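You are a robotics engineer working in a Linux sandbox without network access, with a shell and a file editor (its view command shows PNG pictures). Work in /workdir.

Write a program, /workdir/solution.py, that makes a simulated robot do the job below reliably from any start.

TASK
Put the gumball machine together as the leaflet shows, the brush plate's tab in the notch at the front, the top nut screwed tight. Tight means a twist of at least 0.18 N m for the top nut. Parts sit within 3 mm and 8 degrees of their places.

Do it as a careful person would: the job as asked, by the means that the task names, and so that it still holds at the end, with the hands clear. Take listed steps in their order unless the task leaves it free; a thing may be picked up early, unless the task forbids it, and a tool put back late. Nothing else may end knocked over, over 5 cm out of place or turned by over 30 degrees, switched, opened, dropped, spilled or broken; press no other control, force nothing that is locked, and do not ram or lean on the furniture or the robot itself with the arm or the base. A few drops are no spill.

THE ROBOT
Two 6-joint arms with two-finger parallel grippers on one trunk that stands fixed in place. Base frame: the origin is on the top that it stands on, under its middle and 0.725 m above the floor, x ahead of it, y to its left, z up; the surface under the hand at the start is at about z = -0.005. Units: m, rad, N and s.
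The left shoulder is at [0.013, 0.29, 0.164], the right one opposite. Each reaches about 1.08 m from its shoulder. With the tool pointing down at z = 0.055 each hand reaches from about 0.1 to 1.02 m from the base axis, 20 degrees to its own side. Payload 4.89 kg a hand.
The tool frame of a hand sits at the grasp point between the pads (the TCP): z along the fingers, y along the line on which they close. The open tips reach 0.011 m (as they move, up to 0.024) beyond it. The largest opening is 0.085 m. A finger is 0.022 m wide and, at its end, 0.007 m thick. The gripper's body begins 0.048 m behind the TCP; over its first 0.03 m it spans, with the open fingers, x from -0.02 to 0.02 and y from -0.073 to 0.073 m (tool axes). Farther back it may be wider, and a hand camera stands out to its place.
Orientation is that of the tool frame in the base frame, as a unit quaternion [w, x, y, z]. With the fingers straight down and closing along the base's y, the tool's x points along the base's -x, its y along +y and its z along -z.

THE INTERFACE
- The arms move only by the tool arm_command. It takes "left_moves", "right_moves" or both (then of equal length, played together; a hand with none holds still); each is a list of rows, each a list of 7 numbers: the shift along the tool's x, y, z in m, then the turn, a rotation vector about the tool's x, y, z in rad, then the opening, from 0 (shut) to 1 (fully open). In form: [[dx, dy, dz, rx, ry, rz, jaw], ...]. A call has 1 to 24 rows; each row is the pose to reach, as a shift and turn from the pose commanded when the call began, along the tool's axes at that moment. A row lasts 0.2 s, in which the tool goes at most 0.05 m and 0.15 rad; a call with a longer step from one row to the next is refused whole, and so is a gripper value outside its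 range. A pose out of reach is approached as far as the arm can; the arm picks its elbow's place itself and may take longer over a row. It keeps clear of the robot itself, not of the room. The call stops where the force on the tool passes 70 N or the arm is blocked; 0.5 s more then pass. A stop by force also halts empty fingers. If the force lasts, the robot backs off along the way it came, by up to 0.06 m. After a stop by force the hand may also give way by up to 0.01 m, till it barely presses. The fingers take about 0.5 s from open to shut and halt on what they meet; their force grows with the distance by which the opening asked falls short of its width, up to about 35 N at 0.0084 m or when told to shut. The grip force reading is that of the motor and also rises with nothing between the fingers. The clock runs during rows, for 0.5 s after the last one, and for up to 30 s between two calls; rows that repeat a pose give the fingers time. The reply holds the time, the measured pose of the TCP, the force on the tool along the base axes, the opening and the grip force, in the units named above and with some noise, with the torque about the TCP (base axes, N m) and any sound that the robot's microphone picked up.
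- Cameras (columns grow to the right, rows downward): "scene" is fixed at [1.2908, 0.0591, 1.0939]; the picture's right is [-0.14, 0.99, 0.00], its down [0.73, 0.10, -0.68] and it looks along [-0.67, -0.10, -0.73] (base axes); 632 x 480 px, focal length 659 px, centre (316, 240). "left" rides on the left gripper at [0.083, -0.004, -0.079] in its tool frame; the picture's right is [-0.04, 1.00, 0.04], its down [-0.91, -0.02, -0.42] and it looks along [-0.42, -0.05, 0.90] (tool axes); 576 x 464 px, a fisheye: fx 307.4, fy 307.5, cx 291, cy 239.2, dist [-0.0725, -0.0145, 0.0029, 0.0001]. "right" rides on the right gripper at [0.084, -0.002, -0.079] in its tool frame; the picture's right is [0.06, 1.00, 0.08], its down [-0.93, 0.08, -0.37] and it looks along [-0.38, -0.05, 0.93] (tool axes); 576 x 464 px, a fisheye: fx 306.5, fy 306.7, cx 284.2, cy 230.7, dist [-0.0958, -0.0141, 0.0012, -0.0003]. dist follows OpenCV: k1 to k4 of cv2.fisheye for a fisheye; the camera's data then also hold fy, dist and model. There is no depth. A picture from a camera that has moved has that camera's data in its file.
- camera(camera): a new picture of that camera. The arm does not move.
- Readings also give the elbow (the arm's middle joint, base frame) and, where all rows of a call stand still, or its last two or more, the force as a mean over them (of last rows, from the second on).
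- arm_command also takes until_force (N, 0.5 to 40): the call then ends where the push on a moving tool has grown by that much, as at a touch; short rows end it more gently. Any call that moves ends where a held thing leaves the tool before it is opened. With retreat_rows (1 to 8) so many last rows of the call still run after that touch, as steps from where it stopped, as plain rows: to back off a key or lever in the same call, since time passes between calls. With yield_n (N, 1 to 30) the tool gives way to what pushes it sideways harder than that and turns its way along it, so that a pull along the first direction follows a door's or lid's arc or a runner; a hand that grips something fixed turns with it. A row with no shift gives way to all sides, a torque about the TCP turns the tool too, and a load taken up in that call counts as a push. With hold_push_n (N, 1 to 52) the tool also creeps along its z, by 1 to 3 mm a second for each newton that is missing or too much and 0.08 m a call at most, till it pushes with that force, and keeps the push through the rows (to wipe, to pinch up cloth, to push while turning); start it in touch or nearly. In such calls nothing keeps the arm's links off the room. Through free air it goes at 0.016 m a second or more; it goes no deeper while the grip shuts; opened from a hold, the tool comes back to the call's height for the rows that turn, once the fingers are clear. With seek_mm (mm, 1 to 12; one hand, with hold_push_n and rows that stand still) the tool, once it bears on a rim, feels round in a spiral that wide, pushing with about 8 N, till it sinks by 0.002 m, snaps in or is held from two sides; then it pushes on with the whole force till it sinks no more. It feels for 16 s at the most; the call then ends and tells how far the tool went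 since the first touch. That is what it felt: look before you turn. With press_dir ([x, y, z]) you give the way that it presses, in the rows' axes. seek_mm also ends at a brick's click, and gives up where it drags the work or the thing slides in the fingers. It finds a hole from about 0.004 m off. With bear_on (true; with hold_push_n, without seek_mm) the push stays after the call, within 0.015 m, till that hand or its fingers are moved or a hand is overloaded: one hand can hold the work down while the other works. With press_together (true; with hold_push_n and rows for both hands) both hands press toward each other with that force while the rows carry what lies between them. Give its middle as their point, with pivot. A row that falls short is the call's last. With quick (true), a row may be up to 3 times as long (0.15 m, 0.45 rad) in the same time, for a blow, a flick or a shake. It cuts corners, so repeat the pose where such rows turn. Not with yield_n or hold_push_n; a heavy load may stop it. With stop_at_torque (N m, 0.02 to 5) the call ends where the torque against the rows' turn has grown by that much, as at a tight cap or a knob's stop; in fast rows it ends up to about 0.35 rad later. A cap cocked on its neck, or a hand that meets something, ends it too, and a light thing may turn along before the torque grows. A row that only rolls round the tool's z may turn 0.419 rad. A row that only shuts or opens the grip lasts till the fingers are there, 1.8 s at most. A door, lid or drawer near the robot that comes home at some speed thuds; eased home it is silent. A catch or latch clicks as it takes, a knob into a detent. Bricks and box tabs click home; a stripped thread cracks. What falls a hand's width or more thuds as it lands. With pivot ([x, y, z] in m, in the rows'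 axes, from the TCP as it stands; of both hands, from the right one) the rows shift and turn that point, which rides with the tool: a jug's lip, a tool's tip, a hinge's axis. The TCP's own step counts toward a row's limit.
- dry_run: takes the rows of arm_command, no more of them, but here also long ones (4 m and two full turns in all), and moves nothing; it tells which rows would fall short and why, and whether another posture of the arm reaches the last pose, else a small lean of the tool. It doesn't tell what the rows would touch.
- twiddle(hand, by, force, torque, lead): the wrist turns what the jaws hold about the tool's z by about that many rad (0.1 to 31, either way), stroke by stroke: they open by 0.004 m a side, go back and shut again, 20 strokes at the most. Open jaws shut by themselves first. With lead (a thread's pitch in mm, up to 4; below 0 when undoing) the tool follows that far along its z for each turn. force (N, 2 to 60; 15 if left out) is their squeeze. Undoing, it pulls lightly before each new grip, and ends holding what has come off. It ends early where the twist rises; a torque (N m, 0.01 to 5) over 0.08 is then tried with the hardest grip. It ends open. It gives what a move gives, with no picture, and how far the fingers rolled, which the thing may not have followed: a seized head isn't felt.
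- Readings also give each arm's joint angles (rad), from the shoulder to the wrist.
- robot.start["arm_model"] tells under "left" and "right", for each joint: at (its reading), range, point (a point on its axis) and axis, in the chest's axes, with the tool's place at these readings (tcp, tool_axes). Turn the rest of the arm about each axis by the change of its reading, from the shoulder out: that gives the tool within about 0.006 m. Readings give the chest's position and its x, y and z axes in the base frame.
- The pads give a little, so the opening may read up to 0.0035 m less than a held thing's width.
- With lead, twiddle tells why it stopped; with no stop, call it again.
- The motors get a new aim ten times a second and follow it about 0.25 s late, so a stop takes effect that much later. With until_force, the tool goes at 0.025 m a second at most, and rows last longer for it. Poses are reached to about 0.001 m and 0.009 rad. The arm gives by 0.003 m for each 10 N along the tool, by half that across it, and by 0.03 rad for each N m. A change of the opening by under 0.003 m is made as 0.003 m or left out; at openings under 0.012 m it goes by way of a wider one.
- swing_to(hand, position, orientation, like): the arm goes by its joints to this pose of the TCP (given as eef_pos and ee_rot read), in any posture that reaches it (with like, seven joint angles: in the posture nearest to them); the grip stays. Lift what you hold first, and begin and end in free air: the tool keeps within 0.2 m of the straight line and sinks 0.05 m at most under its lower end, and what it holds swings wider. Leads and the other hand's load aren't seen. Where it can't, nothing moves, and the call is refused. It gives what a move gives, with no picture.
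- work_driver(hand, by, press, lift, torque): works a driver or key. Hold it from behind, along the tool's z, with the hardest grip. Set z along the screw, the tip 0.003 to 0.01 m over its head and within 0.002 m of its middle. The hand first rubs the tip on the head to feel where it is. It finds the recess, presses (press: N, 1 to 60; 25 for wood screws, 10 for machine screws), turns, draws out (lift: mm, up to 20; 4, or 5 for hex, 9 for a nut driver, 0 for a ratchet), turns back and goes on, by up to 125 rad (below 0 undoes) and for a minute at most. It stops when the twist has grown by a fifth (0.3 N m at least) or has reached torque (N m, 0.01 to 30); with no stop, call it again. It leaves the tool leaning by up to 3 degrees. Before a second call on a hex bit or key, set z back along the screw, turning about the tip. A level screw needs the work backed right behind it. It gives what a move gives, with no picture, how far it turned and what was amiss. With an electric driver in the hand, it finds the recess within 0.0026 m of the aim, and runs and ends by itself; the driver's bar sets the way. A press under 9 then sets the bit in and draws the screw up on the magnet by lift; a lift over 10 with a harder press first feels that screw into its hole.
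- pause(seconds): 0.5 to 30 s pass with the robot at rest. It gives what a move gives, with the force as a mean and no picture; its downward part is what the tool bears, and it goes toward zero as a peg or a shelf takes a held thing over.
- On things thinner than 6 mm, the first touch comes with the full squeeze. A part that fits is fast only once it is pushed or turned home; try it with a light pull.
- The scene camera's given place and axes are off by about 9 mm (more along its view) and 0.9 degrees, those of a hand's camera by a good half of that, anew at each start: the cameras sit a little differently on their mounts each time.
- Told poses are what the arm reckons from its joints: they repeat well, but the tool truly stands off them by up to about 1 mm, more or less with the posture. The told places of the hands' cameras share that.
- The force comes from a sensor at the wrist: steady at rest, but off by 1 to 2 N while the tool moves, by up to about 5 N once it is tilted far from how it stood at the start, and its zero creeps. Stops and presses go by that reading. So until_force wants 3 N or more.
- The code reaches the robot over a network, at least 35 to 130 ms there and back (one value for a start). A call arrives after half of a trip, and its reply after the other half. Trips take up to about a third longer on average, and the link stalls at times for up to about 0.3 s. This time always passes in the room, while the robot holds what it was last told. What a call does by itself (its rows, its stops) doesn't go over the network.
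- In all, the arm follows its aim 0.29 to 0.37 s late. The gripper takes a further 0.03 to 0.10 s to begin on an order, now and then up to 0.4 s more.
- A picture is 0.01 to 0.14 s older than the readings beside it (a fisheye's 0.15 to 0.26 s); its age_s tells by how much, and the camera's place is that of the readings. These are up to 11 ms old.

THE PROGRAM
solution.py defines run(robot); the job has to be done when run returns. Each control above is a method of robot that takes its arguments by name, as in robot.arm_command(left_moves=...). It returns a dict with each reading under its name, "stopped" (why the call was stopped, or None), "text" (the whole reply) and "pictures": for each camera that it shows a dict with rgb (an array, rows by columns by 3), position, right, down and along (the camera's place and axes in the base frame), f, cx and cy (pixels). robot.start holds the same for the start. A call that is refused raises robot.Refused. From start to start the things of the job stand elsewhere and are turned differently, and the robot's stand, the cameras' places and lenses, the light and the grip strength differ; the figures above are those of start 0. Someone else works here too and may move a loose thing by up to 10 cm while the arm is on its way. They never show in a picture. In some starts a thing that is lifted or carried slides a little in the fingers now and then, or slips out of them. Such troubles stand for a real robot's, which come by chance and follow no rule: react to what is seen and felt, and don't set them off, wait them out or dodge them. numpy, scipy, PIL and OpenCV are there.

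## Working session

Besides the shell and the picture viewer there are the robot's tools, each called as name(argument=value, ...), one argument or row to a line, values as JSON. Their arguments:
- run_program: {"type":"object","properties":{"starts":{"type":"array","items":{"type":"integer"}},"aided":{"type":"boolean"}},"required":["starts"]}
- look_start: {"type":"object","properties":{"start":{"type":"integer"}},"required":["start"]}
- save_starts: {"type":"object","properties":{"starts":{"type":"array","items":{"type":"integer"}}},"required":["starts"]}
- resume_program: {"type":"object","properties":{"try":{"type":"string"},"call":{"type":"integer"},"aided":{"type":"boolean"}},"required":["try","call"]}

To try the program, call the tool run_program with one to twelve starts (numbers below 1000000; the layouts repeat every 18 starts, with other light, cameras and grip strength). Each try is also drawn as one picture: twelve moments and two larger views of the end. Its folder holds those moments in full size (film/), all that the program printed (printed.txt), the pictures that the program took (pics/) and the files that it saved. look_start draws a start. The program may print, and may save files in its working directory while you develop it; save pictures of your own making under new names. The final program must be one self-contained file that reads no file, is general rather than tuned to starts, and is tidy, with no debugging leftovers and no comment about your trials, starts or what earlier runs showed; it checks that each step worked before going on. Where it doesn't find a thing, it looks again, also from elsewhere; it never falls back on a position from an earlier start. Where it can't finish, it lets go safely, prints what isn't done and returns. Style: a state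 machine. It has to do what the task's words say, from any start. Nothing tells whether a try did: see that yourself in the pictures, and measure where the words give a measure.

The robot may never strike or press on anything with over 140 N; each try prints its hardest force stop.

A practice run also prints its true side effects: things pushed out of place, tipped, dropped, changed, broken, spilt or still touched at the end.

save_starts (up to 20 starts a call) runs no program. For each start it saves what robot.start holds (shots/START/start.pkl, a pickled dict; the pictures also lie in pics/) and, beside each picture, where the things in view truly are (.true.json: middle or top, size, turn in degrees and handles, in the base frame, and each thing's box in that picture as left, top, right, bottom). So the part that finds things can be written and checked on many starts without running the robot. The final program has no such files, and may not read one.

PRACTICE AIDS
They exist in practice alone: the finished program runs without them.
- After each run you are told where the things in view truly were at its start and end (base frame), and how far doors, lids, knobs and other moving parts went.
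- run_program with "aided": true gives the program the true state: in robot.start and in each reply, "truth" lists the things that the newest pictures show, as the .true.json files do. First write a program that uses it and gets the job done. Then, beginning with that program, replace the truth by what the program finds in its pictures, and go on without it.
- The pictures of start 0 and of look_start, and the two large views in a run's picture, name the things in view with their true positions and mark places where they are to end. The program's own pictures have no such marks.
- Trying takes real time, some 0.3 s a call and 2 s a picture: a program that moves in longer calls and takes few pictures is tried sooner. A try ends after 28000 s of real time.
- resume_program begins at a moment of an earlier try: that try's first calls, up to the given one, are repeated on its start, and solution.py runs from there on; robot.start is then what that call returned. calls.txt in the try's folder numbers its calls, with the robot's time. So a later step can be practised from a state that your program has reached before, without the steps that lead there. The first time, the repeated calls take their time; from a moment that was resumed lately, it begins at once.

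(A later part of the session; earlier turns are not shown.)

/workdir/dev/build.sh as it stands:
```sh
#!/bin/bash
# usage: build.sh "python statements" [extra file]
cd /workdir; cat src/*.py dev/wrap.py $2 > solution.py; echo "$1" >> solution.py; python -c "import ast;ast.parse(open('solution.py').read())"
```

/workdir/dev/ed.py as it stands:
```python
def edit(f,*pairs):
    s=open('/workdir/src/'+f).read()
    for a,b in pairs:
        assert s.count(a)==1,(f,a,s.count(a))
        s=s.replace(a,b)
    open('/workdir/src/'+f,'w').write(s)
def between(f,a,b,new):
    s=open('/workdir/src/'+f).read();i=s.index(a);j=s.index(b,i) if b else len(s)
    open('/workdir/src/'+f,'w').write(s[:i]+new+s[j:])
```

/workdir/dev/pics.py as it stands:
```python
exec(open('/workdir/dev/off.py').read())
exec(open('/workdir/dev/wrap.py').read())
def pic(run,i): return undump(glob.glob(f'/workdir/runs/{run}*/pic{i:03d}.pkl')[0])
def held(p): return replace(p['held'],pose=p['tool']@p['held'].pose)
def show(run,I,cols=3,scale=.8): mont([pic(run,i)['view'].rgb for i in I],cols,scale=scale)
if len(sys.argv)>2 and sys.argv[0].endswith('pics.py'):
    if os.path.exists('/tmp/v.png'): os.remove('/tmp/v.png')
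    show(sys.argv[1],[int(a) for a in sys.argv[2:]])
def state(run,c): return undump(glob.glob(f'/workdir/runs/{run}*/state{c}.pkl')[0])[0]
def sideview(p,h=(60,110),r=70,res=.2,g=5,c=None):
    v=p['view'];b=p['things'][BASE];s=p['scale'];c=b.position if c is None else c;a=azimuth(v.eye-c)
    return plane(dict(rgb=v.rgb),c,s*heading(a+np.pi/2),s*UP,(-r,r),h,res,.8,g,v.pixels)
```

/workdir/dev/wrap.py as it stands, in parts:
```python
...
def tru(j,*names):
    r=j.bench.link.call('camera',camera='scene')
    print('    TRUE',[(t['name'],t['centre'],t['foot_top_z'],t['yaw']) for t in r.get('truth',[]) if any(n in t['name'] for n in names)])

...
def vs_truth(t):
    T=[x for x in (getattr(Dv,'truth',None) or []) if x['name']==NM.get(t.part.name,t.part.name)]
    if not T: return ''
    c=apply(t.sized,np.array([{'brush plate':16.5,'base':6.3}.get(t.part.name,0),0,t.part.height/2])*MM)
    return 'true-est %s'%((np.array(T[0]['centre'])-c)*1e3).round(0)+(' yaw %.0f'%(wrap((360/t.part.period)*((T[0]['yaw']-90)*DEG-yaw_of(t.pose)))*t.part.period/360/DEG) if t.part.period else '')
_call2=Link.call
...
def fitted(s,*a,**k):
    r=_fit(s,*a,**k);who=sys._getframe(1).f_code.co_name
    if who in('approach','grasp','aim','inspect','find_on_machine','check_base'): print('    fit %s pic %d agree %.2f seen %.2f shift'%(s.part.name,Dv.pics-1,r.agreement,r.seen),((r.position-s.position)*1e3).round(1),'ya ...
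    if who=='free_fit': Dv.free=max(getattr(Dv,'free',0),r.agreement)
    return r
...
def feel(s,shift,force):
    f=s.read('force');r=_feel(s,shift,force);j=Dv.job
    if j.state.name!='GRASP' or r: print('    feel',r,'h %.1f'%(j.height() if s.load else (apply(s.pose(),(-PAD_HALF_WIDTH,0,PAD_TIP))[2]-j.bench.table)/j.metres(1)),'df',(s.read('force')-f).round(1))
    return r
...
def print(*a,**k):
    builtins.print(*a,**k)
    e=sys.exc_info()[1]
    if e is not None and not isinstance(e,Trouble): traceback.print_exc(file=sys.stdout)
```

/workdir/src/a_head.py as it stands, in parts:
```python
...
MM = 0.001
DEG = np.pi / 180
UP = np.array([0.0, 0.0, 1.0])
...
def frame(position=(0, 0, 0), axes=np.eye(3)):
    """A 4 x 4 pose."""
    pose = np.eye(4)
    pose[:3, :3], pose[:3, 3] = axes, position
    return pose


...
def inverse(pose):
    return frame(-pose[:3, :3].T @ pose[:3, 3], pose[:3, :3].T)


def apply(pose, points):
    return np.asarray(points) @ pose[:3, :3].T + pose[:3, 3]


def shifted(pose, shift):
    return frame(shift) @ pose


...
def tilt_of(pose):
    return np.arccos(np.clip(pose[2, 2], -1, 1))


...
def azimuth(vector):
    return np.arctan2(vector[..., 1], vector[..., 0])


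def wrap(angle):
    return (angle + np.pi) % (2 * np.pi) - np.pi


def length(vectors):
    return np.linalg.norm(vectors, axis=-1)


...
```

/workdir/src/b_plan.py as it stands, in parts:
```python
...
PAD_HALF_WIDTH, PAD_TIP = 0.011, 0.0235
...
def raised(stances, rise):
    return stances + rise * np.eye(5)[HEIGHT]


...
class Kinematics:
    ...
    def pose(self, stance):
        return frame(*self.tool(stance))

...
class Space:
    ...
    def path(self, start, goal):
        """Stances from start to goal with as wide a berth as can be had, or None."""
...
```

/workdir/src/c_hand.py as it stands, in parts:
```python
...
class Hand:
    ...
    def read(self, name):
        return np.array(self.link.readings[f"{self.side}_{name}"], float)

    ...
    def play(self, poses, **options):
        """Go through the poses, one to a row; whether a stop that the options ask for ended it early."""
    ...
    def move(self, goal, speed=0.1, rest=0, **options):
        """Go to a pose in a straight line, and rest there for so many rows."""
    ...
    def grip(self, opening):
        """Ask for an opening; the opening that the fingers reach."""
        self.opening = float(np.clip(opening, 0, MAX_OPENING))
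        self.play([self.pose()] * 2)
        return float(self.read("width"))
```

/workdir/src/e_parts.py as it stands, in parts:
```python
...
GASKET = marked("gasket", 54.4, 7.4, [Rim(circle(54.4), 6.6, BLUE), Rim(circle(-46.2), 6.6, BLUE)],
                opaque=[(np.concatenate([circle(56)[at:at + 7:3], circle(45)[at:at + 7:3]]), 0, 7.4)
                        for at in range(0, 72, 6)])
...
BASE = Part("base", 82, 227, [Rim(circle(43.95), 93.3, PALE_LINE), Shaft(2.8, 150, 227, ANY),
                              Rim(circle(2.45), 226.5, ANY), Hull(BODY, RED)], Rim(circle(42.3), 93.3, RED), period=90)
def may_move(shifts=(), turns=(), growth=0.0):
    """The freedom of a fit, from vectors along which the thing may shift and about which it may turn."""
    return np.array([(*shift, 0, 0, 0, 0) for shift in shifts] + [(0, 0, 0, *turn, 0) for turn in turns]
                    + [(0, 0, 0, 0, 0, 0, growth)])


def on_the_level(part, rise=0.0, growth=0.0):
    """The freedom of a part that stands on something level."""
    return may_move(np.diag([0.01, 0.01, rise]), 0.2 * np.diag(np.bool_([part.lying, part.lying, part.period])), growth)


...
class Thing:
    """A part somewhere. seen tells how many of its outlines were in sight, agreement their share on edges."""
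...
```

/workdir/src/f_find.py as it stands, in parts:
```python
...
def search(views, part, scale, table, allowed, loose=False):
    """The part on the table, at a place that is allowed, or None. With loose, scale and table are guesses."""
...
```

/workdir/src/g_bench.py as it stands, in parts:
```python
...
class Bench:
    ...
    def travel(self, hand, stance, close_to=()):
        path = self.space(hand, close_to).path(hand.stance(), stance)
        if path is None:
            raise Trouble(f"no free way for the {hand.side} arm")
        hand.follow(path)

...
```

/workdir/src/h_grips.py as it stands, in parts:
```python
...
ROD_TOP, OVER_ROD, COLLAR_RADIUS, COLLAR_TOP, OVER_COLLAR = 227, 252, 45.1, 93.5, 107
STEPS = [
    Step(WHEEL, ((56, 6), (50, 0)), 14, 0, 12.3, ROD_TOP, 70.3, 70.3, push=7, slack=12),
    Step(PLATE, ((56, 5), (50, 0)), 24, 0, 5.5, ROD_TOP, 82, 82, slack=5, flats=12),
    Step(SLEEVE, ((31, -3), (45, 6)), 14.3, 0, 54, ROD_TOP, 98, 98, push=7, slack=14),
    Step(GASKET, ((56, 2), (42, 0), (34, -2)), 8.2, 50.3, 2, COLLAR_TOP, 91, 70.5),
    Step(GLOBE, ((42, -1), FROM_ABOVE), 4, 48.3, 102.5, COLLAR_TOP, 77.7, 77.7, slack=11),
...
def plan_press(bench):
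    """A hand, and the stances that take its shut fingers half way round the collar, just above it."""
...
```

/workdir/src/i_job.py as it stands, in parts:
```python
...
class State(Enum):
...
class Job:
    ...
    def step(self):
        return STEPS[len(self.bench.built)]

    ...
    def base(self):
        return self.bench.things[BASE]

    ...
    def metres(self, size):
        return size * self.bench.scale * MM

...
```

```bash
cd /workdir && python - <<'E'
exec(open('dev/ed.py').read())
edit('../dev/wrap.py',("    return 'true-est %s'%((np.array(T[0]['centre'])-c)*1e3).round(0)+","    return 'true-est %s tall %+.0f'%(((np.array(T[0]['centre'])-c)*1e3).round(0),np.diff(T[0]['foot_top_z'])[0]*1e3-t.part.height*t.scale)+"))
E
cat > /tmp/z.py <<'E'
exec(open('/workdir/dev/pics.py').read())
for d in sorted(glob.glob('/workdir/runs/037*')):
    run=os.path.basename(d);txt=open(d+'/printed.txt').read();rep=open(d+'/replies.txt').read()
    for m in re.finditer(r'fit (base|lid) pic (\d+) agree \S+ seen (\S+)',txt):
        i=int(m[2]);p=pic(run,i)
        if not p['built'] or p['built'][-1] is not GASKET: continue
        q=pic(run,i-1);V=[x['view'] for x in(p,q)]
        part=GASKET;step=STEPS[3];b=p['things'][BASE].fitted(V,on_the_level(BASE,0.003),0.006)
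        s=Thing(part,shifted(b.pose,step.seat*p['scale']*MM*UP),p['scale']);t=s
        for reach in(0.003,0): t=t.fitted(V,may_move(np.diag([.0005,.0005,.005]),np.diag([.1,.1,0])),reach)
        e=inverse(s.pose)@t.pose
        print(run,p['state'],'agree %.2f'%t.agreement,(e[:3,3]*1e3).round(1),'tilt %.1f high side %.0f'%(tilt_of(e)/DEG,azimuth(-t.pose[:3,2])/DEG),'eyes',[round(azimuth(v.eye-b.position)/DEG) for v in V])
    for m in re.finditer(r"--- \d+ arm_command \{'until_force': (14|17|20|23|26|29)\}\n(.*?)(?=\n---)",rep,re.S):
        h=re.search(r'\((\w+) hand\)',m[2]);h=h[1] if h else 'left'
        g=lambda k: np.array(eval(re.search(h+'_'+k+r': (.*)',m[2])[1]))
        T=frame(g('eef_pos'),Rotation.from_quat(np.roll(g('ee_rot'),-1)).as_matrix());tip=apply(T,(-PAD_HALF_WIDTH,0,PAD_TIP))-b.position;tip2=apply(T,(PAD_HALF_WIDTH,0,PAD_TIP))-b.position
        print('    press',m[1],'az %.0f r %.1f z %.1f | r %.1f z %.1f'%(azimuth(tip)/DEG,length(tip[:2])/p['scale']*1e3,tip[2]/p['scale']*1e3,length(tip2[:2])/p['scale']*1e3,tip2[2]/p['scale']*1e3),g('force'))
E
python /tmp/z.py
```

```text
037_start36 AIM agree 0.74 [-0.3 -1.1  1.2] tilt 2.5 high side 147 eyes [-67, -5]
    press 14 az 105 r 48.9 z 89.5 | r 69.8 z 84.3 [-0.4  1.5  4.3]
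    press 17 az -75 r 47.2 z 83.4 | r 68.1 z 78.2 [ 0.6 -2.1  7.2]
    press 20 az 105 r 48.6 z 78.0 | r 69.4 z 72.7 [-2.2  2.5 12.2]
    press 23 az -74 r 47.7 z 77.9 | r 68.6 z 72.8 [ 2.5 -1.8  2.4]
    press 26 az 105 r 49.0 z 77.8 | r 69.9 z 72.5 [0.4 0.4 1.9]
037_start37 AIM agree 0.72 [ 0.9 -0.1  2.4] tilt 2.0 high side 179 eyes [-46, 13]
    press 14 az 75 r 399.5 z 374.0 | r 382.7 z 374.0 [ 0.3 -0.2 -0.2]
    press 17 az 75 r 399.4 z 374.1 | r 382.6 z 374.1 [ 0.2 -0.2 -0.1]
    press 20 az 75 r 399.4 z 374.1 | r 382.6 z 374.1 [ 0.1 -0.3 -0.1]
    press 23 az 46 r 47.9 z 79.7 | r 67.9 z 74.7 [1.8 0.8 2. ]
    press 26 az -135 r 47.8 z 79.4 | r 67.8 z 74.4 [-0.7 -0.9  1.8]
037_start38 AIM agree 0.87 [-0.3  0.7  3.8] tilt 5.3 high side -115 eyes [92, 30]
    press 14 az 116 r 412.9 z 359.6 | r 415.4 z 359.7 [0.4 0.6 0.9]
    press 17 az 116 r 412.9 z 359.6 | r 415.4 z 359.7 [0.6 0.9 0.9]
    press 20 az -152 r 47.5 z 79.1 | r 67.0 z 74.2 [0.5 0.8 1.6]
    press 23 az 31 r 48.1 z 78.9 | r 67.5 z 73.9 [0.6 1.2 0.5]
037_start39 AIM agree 0.74 [ 1.  -0.3  2.1] tilt 3.1 high side -87 eyes [104, 42]
    press 14 az 77 r 521.7 z 386.0 | r 527.2 z 386.1 [0.3 0.  0.6]
    press 17 az 77 r 521.7 z 386.0 | r 527.2 z 386.1 [0.5 0.  0.5]
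    press 20 az 77 r 521.7 z 386.0 | r 527.3 z 386.1 [0.3 0.1 0.7]
    press 23 az -0 r 50.2 z 78.1 | r 70.9 z 72.9 [2.8 1.  2.5]
    press 26 az -180 r 46.5 z 79.2 | r 67.1 z 74.0 [0.1 0.2 0.8]
    press 14 az 77 r 521.7 z 386.0 | r 527.2 z 386.1 [-0.2  0.2  0.7]
    press 17 az 77 r 521.7 z 386.0 | r 527.2 z 386.1 [-0.1  0.   0.5]
    press 20 az 46 r 46.9 z 79.0 | r 67.6 z 73.8 [0.7 2.  1.4]
    press 23 az -135 r 48.1 z 78.9 | r 68.8 z 73.7 [ 0.3 -0.6  1.5]
037_start41 SEEK agree 0.66 [ 0.6 -1.1  2.2] tilt 0.8 high side 113 eyes [-68, 113]
037_start41 SEEK agree 0.66 [ 0.6 -1.1  2.3] tilt 1.8 high side 123 eyes [-23, 158]
037_start41 AIM agree 0.71 [ 0.  -0.8  3.3] tilt 5.1 high side 81 eyes [-43, -108]
    press 14 az 141 r 585.5 z 396.4 | r 569.7 z 396.5 [ 0.4 -1.  -0.3]
    press 17 az 141 r 585.5 z 396.4 | r 569.7 z 396.5 [ 0.3 -0.7 -0.4]
    press 20 az -135 r 48.3 z 77.6 | r 69.9 z 72.4 [-1.6 -2.1  3. ]
    press 23 az 44 r 49.3 z 77.6 | r 70.8 z 72.3 [0.6 1.1 1.7]
    press 26 az -135 r 47.6 z 77.8 | r 69.1 z 72.2 [-0.8 -0.7  1.9]
037_start42 AIM agree 0.81 [ 0.6 -0.3  2.3] tilt 1.6 high side 84 eyes [-68, -132]
    press 14 az 136 r 579.4 z 399.1 | r 577.7 z 399.1 [ 0.8 -0.2  0.2]
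    press 17 az 136 r 579.4 z 399.2 | r 577.7 z 399.2 [ 0.9 -0.1  0. ]
    press 20 az -88 r 47.8 z 80.0 | r 69.1 z 74.6 [0.  0.7 0.8]
    press 23 az 88 r 48.4 z 79.8 | r 69.7 z 74.5 [-1.3 -0.2  2.2]
    press 26 az -88 r 47.5 z 80.0 | r 68.8 z 74.6 [0.9 0.7 1.4]
```

```bash
cd /workdir && cat > /tmp/probe.py <<'E'
def probe(j):
    j.bench.built.pop();j.state=State.PRESS
    hand, stances = plan_press(j.bench)
    j.grip.hand, poses = hand, [hand.arm.pose(stance) for stance in stances]
    hand.grip(0)
    j.bench.travel(hand, raised(stances[0], 0.16))
    hand.move(poses[0], rest=1);at=0
    for k,force in ((0,20),(23,20),(0,20),(12,20),(23,20),(12,30),(0,10),(23,10),(0,35),(23,35)):
        if k!=at: hand.play([poses[i] for i in np.linspace(at,k,abs(k-at)+1).astype(int)][1:]+[poses[k]])
        at=k
        print('az %.0f'%(azimuth(hand.pose()[:3,3]-j.base.position)/DEG),force)
        hand.feel(j.metres(79 - 4 - force / 3 - OVER_COLLAR) * UP, force)
        tru(j,'gasket')
        hand.move(poses[k]);tru(j,'gasket')
E
dev/build.sh "Dv.resume=('037_start41',188)" /tmp/probe.py
```

```text
(no output)
```

resume_program(
  try="037_start41",
  call=188,
  aided=true,
)

```text
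start 41: the program ran to its end; ended at 500 s after 52 calls; force stops 0; side effects: none; picture: runs/039_start41/film.png
truly, at the start (base frame, m): candy wheel middle [0.668, -0.478, 0.012], turned 141.0 degrees; brush plate middle [0.293, -0.071, 0.007], turned 40.0 degrees; rod sleeve middle [0.536, 0.017, 0.038], turned 91.0 degrees; gasket middle [0.685, -0.123, 0.002], turned -39.0 degrees; globe middle [0.151, 0.11, 0.056], turned 91.0 degrees; gumball machine lid middle [0.537, -0.339, 0.014], turned 11.0 degrees; top nut middle [0.251, -0.171, 0.01], turned 138.0 degrees; leaflet middle [0.376, -0.553, 0.137], turned 146.0 degrees; gumball machine base middle [0.393, -0.158, 0.111], turned 164.0 degrees
truly, at the end (base frame, m): candy wheel middle [0.392, -0.163, 0.082], turned 159.0 degrees; brush plate middle [0.396, -0.149, 0.088], turned 163.0 degrees; rod sleeve middle [0.392, -0.164, 0.136], turned 76.0 degrees; gasket middle [0.393, -0.163, 0.072], turned -38.0 degrees; globe middle [0.151, 0.11, 0.056], turned 91.0 degrees; gumball machine lid middle [0.537, -0.339, 0.014], turned 11.0 degrees; top nut middle [0.251, -0.171, 0.01], turned 138.0 degrees; gumball machine base middle [0.393, -0.158, 0.111], turned 164.0 degrees; scrap tray middle [-0.017, 0.221, 0.011], turned 130.0 degrees; thumb nut middle [-0.16, 0.113, 0.012], turned 31.0 degrees; thumb nut middle [-0.117, 0.075, 0.012], turned 68.0 degrees; leaflet middle [0.376, -0.553, 0.137], turned 146.0 degrees; thumb nut middle [-0.213, 0.161, 0.012], turned 86.0 degrees
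az -136 20
    feel True h 78.4 df [ 0.3 -0.2  1.1]
    TRUE [('gasket', [0.393, -0.163, 0.074], [0.068, 0.08], -38.0)]
    TRUE [('gasket', [0.393, -0.163, 0.074], [0.068, 0.08], -38.0)]
az 45 20
    feel True h 78.2 df [1.5 0.3 1.7]
    TRUE [('gasket', [0.392, -0.163, 0.073], [0.068, 0.078], -38.0)]
    TRUE [('gasket', [0.392, -0.163, 0.073], [0.068, 0.078], -38.0)]
az -135 20
    feel True h 78.4 df [1.  0.2 1.7]
    TRUE [('gasket', [0.393, -0.163, 0.073], [0.068, 0.077], -38.0)]
    TRUE [('gasket', [0.393, -0.163, 0.073], [0.068, 0.077], -38.0)]
az 131 20
    feel True h 78.7 df [ 0.5 -0.1  2. ]
    TRUE [('gasket', [0.393, -0.163, 0.072], [0.068, 0.076], -38.0)]
    TRUE [('gasket', [0.393, -0.163, 0.072], [0.069, 0.076], -38.0)]
az 45 20
    feel True h 78.2 df [1.  1.2 1.7]
    TRUE [('gasket', [0.393, -0.163, 0.072], [0.068, 0.076], -38.0)]
    TRUE [('gasket', [0.393, -0.163, 0.072], [0.069, 0.076], -38.0)]
az 132 30
    feel True h 78.7 df [-0.3  0.8  2.1]
    TRUE [('gasket', [0.393, -0.163, 0.072], [0.068, 0.076], -38.0)]
    TRUE [('gasket', [0.393, -0.163, 0.072], [0.069, 0.076], -38.0)]
az -135 10
    feel True h 78.2 df [ 0.4 -0.6  1.1]
    TRUE [('gasket', [0.393, -0.163, 0.072], [0.069, 0.076], -38.0)]
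    TRUE [('gasket', [0.393, -0.163, 0.072], [0.069, 0.076], -38.0)]
az 46 10
    feel True h 78.2 df [0.3 0.1 1.7]
    TRUE [('gasket', [0.393, -0.163, 0.072], [0.069, 0.076], -38.0)]
    TRUE [('gasket', [0.393, -0.163, 0.072], [0.069, 0.076], -38.0)]
az -135 35
    feel True h 78.3 df [-0.7  0.1  3.2]
    TRUE [('gasket', [0.393, -0.163, 0.072], [0.069, 0.076], -38.0)]
    TRUE [('gasket', [0.393, -0.163, 0.072], [0.069, 0.076], -38.0)]
az 44 35
    feel True h 78.0 df [1.4 0.7 2.4]
    TRUE [('gasket', [0.393, -0.163, 0.072], [0.068, 0.076], -38.0)]
    TRUE [('gasket', [0.393, -0.163, 0.072], [0.069, 0.076], -38.0)]
```

```bash
cd /workdir && for d in runs/03[0-7]*; do echo "$d $(grep -E 'fit (candy|brush|rod|gasket|lid|globe).*true-est' $d/printed.txt | head -2 | sed 's/.*true-est//' | tr '\n' ' ') | $(grep -E 'fit base.*true-est' $d/printed.txt | head -3 | sed 's/.*shift//;s/yaw [-0-9.]*//g' | tr '\n' ' ')"; done; sed -n '/1 CHOOSE/,/1 NEXT/p' runs/037_start39/printed.txt | cut -c1-150; sed -n 25,45p runs/037_start39/printed.txt | cut -c1-150
```

```text
runs/030_start0  [-1. -0.  1.] yaw -0  [-1. -1.  1.] yaw 0  |  [1.4 1.2 0.1]  true-est [-2. -1. -0.]  
runs/030_start4  [-1.  1. -1.] yaw 0  [-1.  1. -1.] yaw 0  |  [-0.3  0.3 -0.2]  true-est [-0. -0. -1.]  
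runs/031_start0  [ 1. -1. -0.] yaw -1  [1. 1. 0.]  |  [-2.8 -1.5  0.1]  true-est [1. 1. 0.]   [0.5 0.9 0.4]  true-est [ 1. -0. -0.]   [2.5 1.  1.3]  true-est [-2. -1. -1.]  
runs/032_start0  | 
runs/033_start0  [-1. -1. -1.]  [-1. -1. -1.]  | 
runs/033_start2  [-0.  1. -1.]  [ 0.  1. -1.]  | 
runs/033_start3  [ 1.  1. -1.]  [ 1.  1. -1.]  | 
runs/033_start5  [ 1. -1.  1.]  [ 1. -0.  1.]  | 
runs/033_start7  [-1. -0.  0.]  [68.  2.  0.]  | 
runs/034_start1  [ 1.  0. -1.]  [-0. -0. -1.]  | 
runs/034_start22  [ 0. -1. -0.]  [ 0. -1. -0.]  | 
runs/034_start7  [-1. -0. -0.]  [-2. -0. -0.]  | 
runs/035_start0  [-1. -0.  0.] yaw -0  [-1. -1.  0.] yaw 0  |  [1.3 1.3 0.2]  true-est [-2. -1. -0.]   [-2.4 -2.2  0.3]  true-est [ 1.  1. -0.]   [-0.2  0.1  0. ]  true-est [ 1.  1. -0.]  
runs/035_start10  [1. 1. 2.] yaw 0  [1. 1. 2.] yaw 0  |  [ 1.   0.5 -0.5]  true-est [-1. -0.  2.]   [-0.9 -0.9  0. ]  true-est [-0.  1.  1.]   [0. 0. 0.]  true-est [-0.  1.  1.]  
runs/035_start4  [ 0.  0. -1.] yaw 0  [ 0.  1. -1.] yaw 0  |  [-0.7 -0.9 -0.8]  true-est [ 1.  1. -1.]   [-0.1  0.6 -1.6]  true-est [1. 0. 0.]   [ 0.3 -0.2 -0.6]  true-est [ 0.  0. -1.]  
runs/035_start8  [1. 0. 0.] yaw -0  [1. 0. 0.] yaw -0  |  [-0.7  0.4  0. ]  true-est [-0. -0.  1.]   [-0.3 -0.6 -0.3]  true-est [0. 0. 1.]   [ 0.2 -0.2 -0.7]  true-est [1. 1. 1.]  
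runs/036_start26  [ 0.  0. -0.]  [-0.  0. -0.]  |  [ 0.4 -0.3 -0.4]  true-est [-1. -0.  0.]   [-0.1 -0.2  0.6]  true-est [-1.  0. -1.]  
runs/036_start40  [ 0. -1. -0.]  [ 0. -1. -0.]  |  [-0.6  0.4 -0.1]  true-est [ 0.  1. -1.]   [ 1.1 -0.4  0.6]  true-est [-1.  1. -2.]   [-0.4  0.1  0. ]  true-est [-0.  1. -1.]  
runs/037_start36  [-1. -1.  0.] yaw -0  [-1. -1.  0.] yaw -0  |  [0.5 0.2 0.3]  true-est [-1. -0. -0.]   [-1.5 -0.1  0.1]  true-est [ 0. -0. -0.]   [ 1.9 -0.7 -1.1]  true-est [-2.  0.  1.]  
runs/037_start37  [ 1. -1. -1.] yaw -0  [ 1. -1. -1.] yaw -0  |  [ 2.  -0.2 -0.8]  true-est [-2.  0.  0.]   [-1.4  0.2 -1.4]  true-est [-1.  0.  1.]   [ 0.  -0.5 -1.6]  true-est [-1.  1.  1.]  
runs/037_start38  [ 1.  1. -0.] yaw 0  [ 0.  1. -0.] yaw 0  |  [ 1.  -1.  -0.1]  true-est [-1.  1.  0.]   [-1.3  0.7 -0.8]  true-est [0. 1. 1.]   [ 1.  -0.8  0.4]  true-est [-1.  1. -0.]  
runs/037_start39  [ 0. -2. -2.] yaw -0  [ 0. -2. -2.] yaw -0  |  [ 1.   0.1 -1.8]  true-est [-1. -0. -1.]   [-1.1  1.2  0. ]  true-est [-0. -1. -3.]   [-0.5 -0.1  0. ]  true-est [ 0. -1. -3.]  
runs/037_start41  [-1.  1. -1.] yaw 0  [-1.  1. -1.] yaw 0  |  [ 1.   0.1 -1.4]  true-est [-1. -0.  1.]   [-2.8  0.3 -0.6]  true-est [ 1. -0. -0.]   [ 3.1 -0.3  0. ]  true-est [-2. -0. -1.]  
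runs/037_start42  [-1. -0.  0.] yaw -0  [-1. -0.  0.] yaw -0  |  [-0.5 -0.2 -0.9]  true-est [ 0. -1.  1.]   [ 0.3 -0.7 -1.5]  true-est [0. 1. 2.]   [ 0.5  1.1 -0.5]  true-est [-0. -0.  1.]  
[call 70 t 159 real 190] 1 CHOOSE
    grip right (56, 5) 0 yaws 56 102 room 8 
[call 70 t 159 real 190] 1 APPROACH
    fit brush plate pic 23 agree 0.88 seen 0.82 shift [-0.2  1.9  0. ] yaw -0.1 true-est [-1. -2. -2.] yaw 0
APPROACH: no free way for the right arm
[call 73 t 166 real 197] 1 RECOVER
[call 73 t 166 real 197] 1 SEEK
    fit base pic 25 agree 0.74 seen 2.00 shift [-1.1  1.2  0. ] yaw 0.3 true-est [-0. -1. -3.] yaw -0
    find brush plate pic 25 ('0.82', 0.0, array([ 0.2536, -0.0996,  0.0061]), array([0., 0., 1.]), 'true-est [-1. -1. -2.] yaw -0')
    find brush plate pic 25 ('0.82', 0.0, array([ 0.2536, -0.0996,  0.0061]), array([0., 0., 1.]), 'true-est [-1. -1. -2.] yaw -0')
    find brush plate pic 27 ('0.88', 0.0, array([ 0.2534, -0.0997,  0.0061]), array([0., 0., 1.]), 'true-est [-1. -1. -2.] yaw -0')
[call 82 t 188 real 219] 1 CHOOSE
    grip right (15, -8) 0 yaws 146 146 room 40 [0.3799 0.0967]
[call 82 t 188 real 221] 1 APPROACH
    fit brush plate pic 28 agree 0.82 seen 1.00 shift [-0.   0.3  0. ] yaw 0.4 true-est [-1. -1. -2.] yaw -0
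    fit brush plate pic 29 agree 0.86 seen 1.00 shift [ 0.3 -0.6  0. ] yaw -0.1 true-est [-1. -1. -2.] yaw -0
[call 87 t 200 real 232] 1 GRASP
    fit brush plate pic 30 agree 0.62 seen 0.80 shift [-0.1 -0.1  0. ] yaw 0.7 true-est [-1.  0. -2.] yaw -1
    hold pic 31 agree 0.54 free 0.68 slide [-0.4  0.1 -0.1] turn [-0.2 -0.   0.7] true-est [-0.  0. -2.] yaw -1
[call 95 t 210 real 244] 1 SET_DOWN
    route [[0.25, -0.1, 0.04, 2.55], [0.38, 0.1, 0.04, 2.55], [0.38, 0.1, 0.04, 2.55]]
    hold pic 32 agree 0.64 free 0.71 slide [-0.2 -0.1 -0.1] turn [-0.1  0.   0.4] true-est [ 0. -0. -2.] yaw 0
    feel True h -0.3 df [ 0.2 -0.2  1.4]
[call 102 t 225 real 266] 1 SEEK
    fit base pic 34 agree 0.66 seen 1.93 shift [-0.5 -0.1  0. ] yaw 0.1 true-est [ 0. -1. -3.] yaw -0
    find brush plate pic 34 False
    find brush plate pic 34 False
    find brush plate pic 35 ('0.78', 0.0, array([0.3813, 0.0962, 0.0061]), array([0., 0., 1.]), 'true-est [-1.  0. -2.] yaw -1')
    find brush plate pic 37 ('0.87', 0.0, array([0.3808, 0.0967, 0.0061]), array([0., 0., 1.]), 'true-est [-0. -0. -2.] yaw -1')
[call 116 t 262 real 305] 1 CHOOSE
    grip right (56, 5) 0 yaws 356 402 room 58 
[call 116 t 262 real 305] 1 APPROACH
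    fit brush plate pic 38 agree 0.86 seen 0.94 shift [1.3 0.1 0. ] yaw 0.2 true-est [-2. -0. -2.] yaw -1
    fit brush plate pic 39 agree 0.91 seen 0.84 shift [0.1 0.1 0. ] yaw 0.1 true-est [-2. -0. -2.] yaw -1
[call 122 t 276 real 318] 1 GRASP
    fit brush plate pic 40 agree 0.88 seen 0.39 shift [ 0.2 -0.3  0. ] yaw 0.2 true-est [-2. -1. -2.] yaw -0
    hold pic 41 agree 0.68 free 0.67 slide [-0.3  0.5 -0.4] turn [ 0.2 -0.  -0.1] true-est [-2. -1. -2.] yaw -0
[call 130 t 286 real 329] 1 CARRY
    route [[0.38, 0.1, 0.04, -0.09], [0.37, -0.03, 0.04, 0.72], [0.37, -0.03, 0.26, 0.72], [0.36, -0.19, 0.26, 0.72]]
[call 132 t 295 real 340] 1 AIM
    SLID pic 42 agree 0.63 free 0.65 slide [ 0.1 -0.2  0.2] turn [-17.5  -0.   11.6] true-est [-7. -1. -3.] yaw 20
    fit base pic 44 agree 0.79 seen 1.36 shift [ 1.1 -0.1 -1.8] yaw 0.3 true-est [-1. -1. -1.] yaw -1
    SLID pic 45 agree 0.47 free 0.57 slide [ 0.1 -0.2  0.1] turn [12.5  0.  -8.3] true-est [-2. -4. -3.] yaw 6
[call 139 t 303 real 355] 1 LOWER
    SLID pic 46 agree 0.51 free 0.64 slide [-0.   0.3 -0.1] turn [ 2.6  0.  -1.7] true-est [-1. -3. -2.] yaw 2
    feel False h 186.3 df [-0.2 -0.2  0.4]
    feel False h 141.2 df [ 0.   0.1 -0.5]
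    feel False h 95.8 df [ 0.2 -0.3  0. ]
    feel True h 83.0 df [0.2 0.  0.1]
[call 146 t 323 real 381] 1 RELEASE
[call 149 t 328 real 386] 1 INSPECT
    fit brush plate pic 47 agree 0.73 seen 0.92 shift [ 0.5 -0.3  0. ] yaw 1.1 true-est [-1. -2. -3.] yaw 0
[call 151 t 330 real 389] 1 NEXT
[call 68 t 157 real 188] 0 INSPECT
    fit candy wheel pic 22 agree 0.94 seen 1.00 shift [-0.1  0.3  0. ] yaw -0.1 true-est [-0. -0. -2.] yaw 0
[call 70 t 159 real 190] 0 NEXT
[call 70 t 159 real 190] 1 CHOOSE
    grip right (56, 5) 0 yaws 56 102 room 8 
[call 70 t 159 real 190] 1 APPROACH
    fit brush plate pic 23 agree 0.88 seen 0.82 shift [-0.2  1.9  0. ] yaw -0.1 true-est [-1. -2. -2.] yaw 0
APPROACH: no free way for the right arm
[call 73 t 166 real 197] 1 RECOVER
[call 73 t 166 real 197] 1 SEEK
    fit base pic 25 agree 0.74 seen 2.00 shift [-1.1  1.2  0. ] yaw 0.3 true-est [-0. -1. -3.] yaw -0
    find brush plate pic 25 ('0.82', 0.0, array([ 0.2536, -0.0996,  0.0061]), array([0., 0., 1.]), 'true-est [-1. -1. -2.] yaw -0')
    find brush plate pic 25 ('0.82', 0.0, array([ 0.2536, -0.0996,  0.0061]), array([0., 0., 1.]), 'true-est [-1. -1. -2.] yaw -0')
    find brush plate pic 27 ('0.88', 0.0, array([ 0.2534, -0.0997,  0.0061]), array([0., 0., 1.]), 'true-est [-1. -1. -2.] yaw -0')
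[call 82 t 188 real 219] 1 CHOOSE
    grip right (15, -8) 0 yaws 146 146 room 40 [0.3799 0.0967]
[call 82 t 188 real 221] 1 APPROACH
    fit brush plate pic 28 agree 0.82 seen 1.00 shift [-0.   0.3  0. ] yaw 0.4 true-est [-1. -1. -2.] yaw -0
    fit brush plate pic 29 agree 0.86 seen 1.00 shift [ 0.3 -0.6  0. ] yaw -0.1 true-est [-1. -1. -2.] yaw -0
[call 87 t 200 real 232] 1 GRASP
    fit brush plate pic 30 agree 0.62 seen 0.80 shift [-0.1 -0.1  0. ] yaw 0.7 true-est [-1.  0. -2.] yaw -1
```

```bash
cd /workdir && cat src/b_plan.py
```

```text
# ---------------------------------------------------------------------------------------------
# Arm kinematics and path planning
#
# A "stance" is (swing, reach, height, turn, lean): the azimuth of the arm's plane, the place of
# the wrist in that plane, the azimuth (from that plane) toward which the hand's back leans, and
# that lean. With a positive lean the hand's camera comes to stand over the finger tips.
# ---------------------------------------------------------------------------------------------

UPPER_ARM, FOREARM, WRIST_SIDE, WRIST_OUT, WRIST_TO_TCP = 0.425, 0.392, 0.134, 0.1, 0.242
SWING, REACH, HEIGHT, TURN, LEAN = range(5)
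STANCE_METRES = np.array([0.6, 1.0, 1.0, 0.22, 0.26])
MAX_OPENING = 0.085
PAD_HALF_WIDTH, PAD_TIP = 0.011, 0.0235

# Balls that cover an arm: share of the upper arm, of the forearm, offset sideways and along
# the second wrist axis, radius.
ARM_BALLS = np.array(
    [(0, 0, side, 0, 0.063) for side in (0.0, 0.06, 0.1, 0.13, 0.158)]
    + [(along, 0, 0.138, 0, 0.051) for along in np.linspace(0.1, 0.9, 16)]
    + [(1, 0, side, 0, 0.068) for side in (0.155, 0.11, 0.06, 0.02)]
    + [(1, along, 0.007, 0, 0.046) for along in np.linspace(0.14, 0.88, 8)]
    + [(1, 1, side, 0, 0.05) for side in (-0.015, 0.03, 0.08)]
    + [(1, 1, WRIST_SIDE, out, 0.05) for out in (-0.02, 0.015, 0.055)])
SHOULDER_BALLS, UPPER_BALLS, FOREARM_BALLS = 5, 21, 30

# Balls (x, y, z, radius) that cover the mast between the arms.
MAST_BALLS = np.array(
    [(0, 0, 0.03, 0.06), (0.04, 0, 0.08, 0.04), (-0.05, 0, 0.09, 0.04), (-0.09, 0, 0.09, 0.04)]
    + [(-0.01 - 0.165 * up, 0, 0.09 + 0.69 * up, 0.035) for up in np.linspace(0, 1, 20)]
    + [(-0.13, y, 0.85, 0.07) for y in (-0.05, 0.05)])


def tool_axes(yaw, lean):
    """Tool axes (columns) of a hand whose back leans toward the azimuth yaw."""
    yaw, lean = np.broadcast_arrays(yaw, lean)
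    back, cos, sin = heading(yaw), np.cos(lean)[..., None], np.sin(lean)[..., None]
    return np.stack([sin * UP - cos * back, heading(yaw + np.pi / 2), -sin * back - cos * UP], -1)


def raised(stances, rise):
    return stances + rise * np.eye(5)[HEIGHT]


def pad_tip(opening):
    """How far the finger tips reach beyond the TCP; they swing on links of 57 mm."""
    return PAD_TIP - 0.057 + np.sqrt(0.057 ** 2 - (opening / 2 - 0.0052) ** 2)


def finger_solids(opening):
    """Corners (tool frame) of convex bodies that cover what a hand's camera sees of the hand."""
    half, tip = opening / 2, pad_tip(opening) + 0.0005
    pad = 0.0115, [(half, tip), (half + 0.008, tip), (half + 0.014, tip - 0.005),
                   (half + 0.014, tip - 0.04), (half, tip - 0.04)]
    inner_link = 0.02, [(half + 0.003, tip - 0.038), (half + 0.016, tip - 0.038), (0.025, -0.065), (0.003, -0.06)]
    outer_link = 0.012, [(half + 0.01, tip - 0.041), (half + 0.032, tip - 0.044), (0.064 + half / 4, -0.066),
                         (0.02, -0.08)]
    palm = 0.016, [(0, -0.047), (0.03, -0.047), (0.06, -0.08), (0, -0.08)]
    return [np.array([(x, side * y, z) for x in (-depth, depth) for y, z in corners])
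            for depth, corners in (pad, inner_link, outer_link, palm) for side in (1, -1)]


def hand_balls(opening, camera):
    """Balls (x, y, z, radius) in the tool frame that cover a hand; the pads come last."""
    half = opening / 2
    balls = [(0, 0, z, 0.05) for z in (-0.262, -0.23, -0.195, -0.16)]
    balls += [(0, 0, -0.122, 0.045), (0, 0, -0.072, 0.03), (-0.044, 0, -0.098, 0.028),
              (camera[0], camera[1], camera[2] - 0.022, 0.026)]
    for y, z, radius in ((0.05, -0.08, 0.026), (0.05, -0.055, 0.026), (half + 0.018, -0.03, 0.023),
                         (half + 0.006, -0.008, 0.015), (half + 0.005, 0.011, 0.016)):
        balls += [(0, y, z, radius), (0, -y, z, radius)]
    return np.array(balls)


class Kinematics:
    """One arm; the left one is the mirror image of the right one."""

    def __init__(self, side, start):
        model = start["arm_model"][side]
        self.mirror = 1 if side == "right" else -1
        self.shoulder = np.add(model["point"][0], start["chest position"])
        self.limits = np.delete(model["range"], 2, 0) + [0.07, -0.07]

    def stance(self, tcp, yaw, lean, backward=False):
        """Stances that put the TCP at these places; all arguments broadcast."""
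        wrist = tcp - WRIST_TO_TCP * tool_axes(yaw, lean)[..., 2]
        out = (wrist - self.shoulder)[..., :2]
        reach = np.sqrt(np.maximum(length(out) ** 2 - WRIST_SIDE ** 2, 0)) * (-1 if backward else 1)
        swing = wrap(azimuth(out) - self.mirror * np.arctan2(WRIST_SIDE, reach))
        return np.stack(np.broadcast_arrays(swing, reach, wrist[..., 2], wrap(yaw - swing), lean), -1)

    def stance_of(self, pose, backward=False):
        lean = np.arctan2(pose[2, 0], -pose[2, 2])
        return self.stance(pose[:3, 3], azimuth(pose[:3, 1]) - np.pi / 2, lean, backward)

    def tool(self, stances):
        """TCP and tool axes."""
        swing, reach, height, turn, lean = np.moveaxis(stances, -1, 0)
        axes = tool_axes(swing + turn, lean)
        wrist = (self.shoulder * [1, 1, 0] + reach[..., None] * heading(swing) + height[..., None] * UP
                 + self.mirror * WRIST_SIDE * heading(swing + np.pi / 2))
        return wrist + WRIST_TO_TCP * axes[..., 2], axes

    def pose(self, stance):
        return frame(*self.tool(stance))

    def joints(self, stances):
        """Joint angles of stances (N x 5), and their ease: how far within the arm's range they lie."""
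        swing, reach, height, turn, lean = stances.T
        axes = tool_axes(self.mirror * turn, lean)
        pitch = np.arctan2(-axes[:, 0, 2], -axes[:, 2, 2])
        outward = np.stack([np.cos(pitch), 0 * pitch, -np.sin(pitch)], -1)
        ahead = reach - WRIST_OUT * outward[:, 0]
        above = height - WRIST_OUT * outward[:, 2] - self.shoulder[2]
        bend = (ahead ** 2 + above ** 2 - UPPER_ARM ** 2 - FOREARM ** 2) / (2 * UPPER_ARM * FOREARM)
        elbow = np.arccos(np.clip(bend, -1, 1))
        lift = np.arctan2(ahead, above) - np.arctan2(FOREARM * np.sin(elbow),
                                                     UPPER_ARM + FOREARM * np.cos(elbow))
        roll = np.arctan2(np.sum(outward * axes[..., 1], -1), -np.sum(outward * axes[..., 0], -1))
        joints = np.stack([self.mirror * swing, lift, elbow, lift + elbow - pitch,
                           np.arccos(axes[:, 1, 2]), roll], -1)
        inside = np.min(np.minimum(joints - self.limits[:, 0], self.limits[:, 1] - joints), -1)
        return joints, np.min([inside, elbow - 0.3, np.abs(reach) - 0.06, 2.47 - joints[:, 4]], 0)

    def balls(self, stances, in_tool):
        """Centres (N x B x 3) and radii of the balls that cover the arm and ride on its tool."""
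        joints, _ = self.joints(stances)
        ahead = heading(stances[:, SWING])

        def in_plane(angle):
            return np.sin(angle)[:, None] * ahead + np.cos(angle)[:, None] * UP

        forearm = joints[:, 1] + joints[:, 2]
        links = np.stack([UPPER_ARM * in_plane(joints[:, 1]), FOREARM * in_plane(forearm),
                          self.mirror * heading(stances[:, SWING] + np.pi / 2),
                          in_plane(forearm - joints[:, 3] + np.pi / 2)], 1)
        tcp, axes = self.tool(stances)
        centres = np.concatenate([self.shoulder + ARM_BALLS[:, :4] @ links,
                                  tcp[:, None] + in_tool[:, :3] @ axes.transpose(0, 2, 1)], 1)
        return centres, np.concatenate([ARM_BALLS[:, 4], in_tool[:, 3]])


def ball_gaps(centres, others, radii):
    """Distance of each centre (N x B x 3) from the nearest of other balls (M x 3 or N x M x 3)."""
    squares = (np.sum(centres ** 2, -1)[..., None] + np.sum(others ** 2, -1)[..., None, :]
               - 2 * centres @ np.swapaxes(others, -1, -2))
    return np.min(np.sqrt(np.maximum(squares, 0)) - radii, -1)


class Space:
    """The free room of one arm, with paths through it.

    posts are upright cylinders (x, y, radius, top, whether the gripper is meant to come close);
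    solids are convex, each given by its planes (outward normal, offset); balls cover the rest of
    the robot; load covers what the hand holds; swing is where the arm stands now.
    """

    CLUTTER_HEIGHT = 0.045

    def __init__(self, arm, swing, hand, load, table, posts, solids, balls):
        self.arm, self.table, self.solids = arm, table, solids
        self.in_tool = np.concatenate([hand, load])
        self.posts = posts
        self.balls = np.concatenate([balls, MAST_BALLS])
        self.load_from = len(ARM_BALLS) + len(hand)
        self.random = np.random.default_rng(0)
        self.swings = [self.last_swing(swing, sense) for sense in (-1, 1)]

    def last_swing(self, swing, sense):
        """How far the arm can swing before its shoulder meets something."""
        stances = np.outer(swing + sense * all_round(120), np.eye(5)[SWING]) + (0, 0.4, 0.6, 0, 0)
        gaps = self.gaps(stances)[:, :SHOULDER_BALLS].min(1)
        return stances[np.append(np.flatnonzero(gaps < min(0.004, gaps[0] - 0.001)), -1)[0], SWING]

    def clearance(self, stances):
        """The least of the arm's ease and its gaps to anything else."""
        shape, stances = np.shape(stances)[:-1], np.reshape(stances, (-1, 5))
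        result = np.where(np.searchsorted(self.swings, stances[:, SWING]) == 1, self.arm.joints(stances)[1], -1)
        reached = np.flatnonzero(result > -0.1)
        for first in range(0, len(reached), 200):
            batch = reached[first:first + 200]
            result[batch] = np.minimum(result[batch], self.gaps(stances[batch]).min(1))
        return result.reshape(shape)

    def gaps(self, stances):
        centres, radii = self.arm.balls(stances, self.in_tool)
        gaps = ball_gaps(centres, self.balls[:, :3], self.balls[:, 3])

        def limit(balls, distance):
            gaps[:, balls] = np.minimum(gaps[:, balls], distance)

        for x, y, radius, top, close in self.posts:
            balls = slice(len(ARM_BALLS) + 4 if close else None)
            aside, above = length(centres[:, balls, :2] - (x, y)) - radius, centres[:, balls, 2] - top
            limit(balls, np.hypot(np.maximum(aside, 0), np.maximum(above, 0)))
        for planes in self.solids:
            limit(slice(None), np.max(centres @ planes[:, :3].T - planes[:, 3], -1))
        links, hand = slice(SHOULDER_BALLS, len(ARM_BALLS)), slice(len(ARM_BALLS), self.load_from - 4)
        limit(links, centres[:, links, 2] - self.table - self.CLUTTER_HEIGHT)
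        limit(hand, centres[:, hand, 2] - self.table + 0.04)
        limit(slice(self.load_from, None), centres[:, self.load_from:, 2] - self.table)
        wrist, gripper = slice(FOREARM_BALLS, None), slice(len(ARM_BALLS) + 4, None)
        foot = self.arm.shoulder - np.outer([0.06, 0.13], UP)
        limit(wrist, ball_gaps(centres[:, wrist], foot, np.array([0.075, 0.1])))
        limit(wrist, ball_gaps(centres[:, wrist], centres[:, :UPPER_BALLS], radii[:UPPER_BALLS]))
        forearm = slice(UPPER_BALLS, FOREARM_BALLS + 3)
        limit(gripper, ball_gaps(centres[:, gripper], centres[:, forearm], radii[forearm]))
        gaps -= radii
        gaps[:, :SHOULDER_BALLS + 2] *= 4       # the shoulder moves on a fixed circle: it needs less room
        return gaps

    @staticmethod
    def line(start, goal, step=0.012):
        count = int(length((goal - start) * STANCE_METRES) / step) + 2
        return np.linspace(start, goal, count)

    def checker(self, start, goal, berth):
        """A test of stances on a way between two ends, near which the berth may be narrower."""
        ends = np.array([start, goal])
        room = self.clearance(ends)

        def passable(stances):
            apart = length((stances[:, None] - ends) * STANCE_METRES)
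            needed = np.where(apart < 0.05, room, np.maximum(room, 0) + 0.25 * (apart - 0.05)).min(1) - 0.003
            return (np.all(np.abs(np.diff(stances, axis=0)) < 1)
                    and np.all((self.clearance(stances) >= np.minimum(berth, needed)) | (apart[:, 0] < 0.02)))
        return passable

    def path(self, start, goal):
        """Stances from start to goal with as wide a berth as can be had, or None."""
        if self.clearance(goal) < -0.05 or self.gaps(goal[None]).min() < 0:
            return None

        def free(first, second):
            return passable(self.line(first, second))

        for berth, search in ((0.04, self.arch), (0.025, self.arch), (0.025, self.tree),
                              (0.012, self.arch), (0.012, self.tree), (0.002, self.tree)):
            passable = self.checker(start, goal, berth)
            path = search(start, goal, free)
            if path:
                return self.shortened(path, free)
        return None

    @staticmethod
    def arch(start, goal, free):
        """Up, across and down, as low as will do; a hand that leans less turns more freely."""
        for lean, rise in itertools.product((90 * DEG, 49 * DEG), (0.0, 0.05, 0.1, 0.16, 0.22)):
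            first, last = start.copy(), goal.copy()
            first[HEIGHT] = last[HEIGHT] = max(start[HEIGHT], goal[HEIGHT]) + rise
            first[LEAN], last[LEAN] = min(start[LEAN], lean), min(goal[LEAN], lean)
            if free(first, last) and free(start, first) and free(last, goal):
                return [start, first, last, goal]
        return None

    def tree(self, start, goal, free):
        """Two random trees, grown from both ends till they meet."""
        low, high = np.minimum(start, goal), np.maximum(start, goal)
        low = np.minimum(low, [low[SWING] - 0.7, 0.15, 0.3, -2.9, 35 * DEG])
        high = np.maximum(high, [high[SWING] + 0.7, 0.75, 0.72, 2.9, 0])
        trees = [[[start]], [[goal]]]
        for attempt in range(500):
            target = self.random.uniform(low, high)
            tips = {}
            for which in (attempt % 2, 1 - attempt % 2):
                branches = trees[which]
                apart = length((np.array([branch[-1] for branch in branches]) - target) * STANCE_METRES)
                branch = branches[np.argmin(apart)]
                for stance in self.line(branch[-1], target, 0.08)[1:]:
                    if not free(branch[-1], stance):
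                        break
                    branch = branch + [stance]
                    branches.append(branch)
                tips[which], target = branch, branch[-1]
            if np.allclose(tips[0][-1], tips[1][-1]):
                return tips[0] + tips[1][-2::-1]
        return None

    @staticmethod
    def shortened(path, free):
        kept, here = [path[0]], 0
        while here < len(path) - 1:
            here = next(there for there in range(len(path) - 1, here, -1)
                        if there == here + 1 or free(path[here], path[there]))
            kept.append(path[here])
        return kept
```

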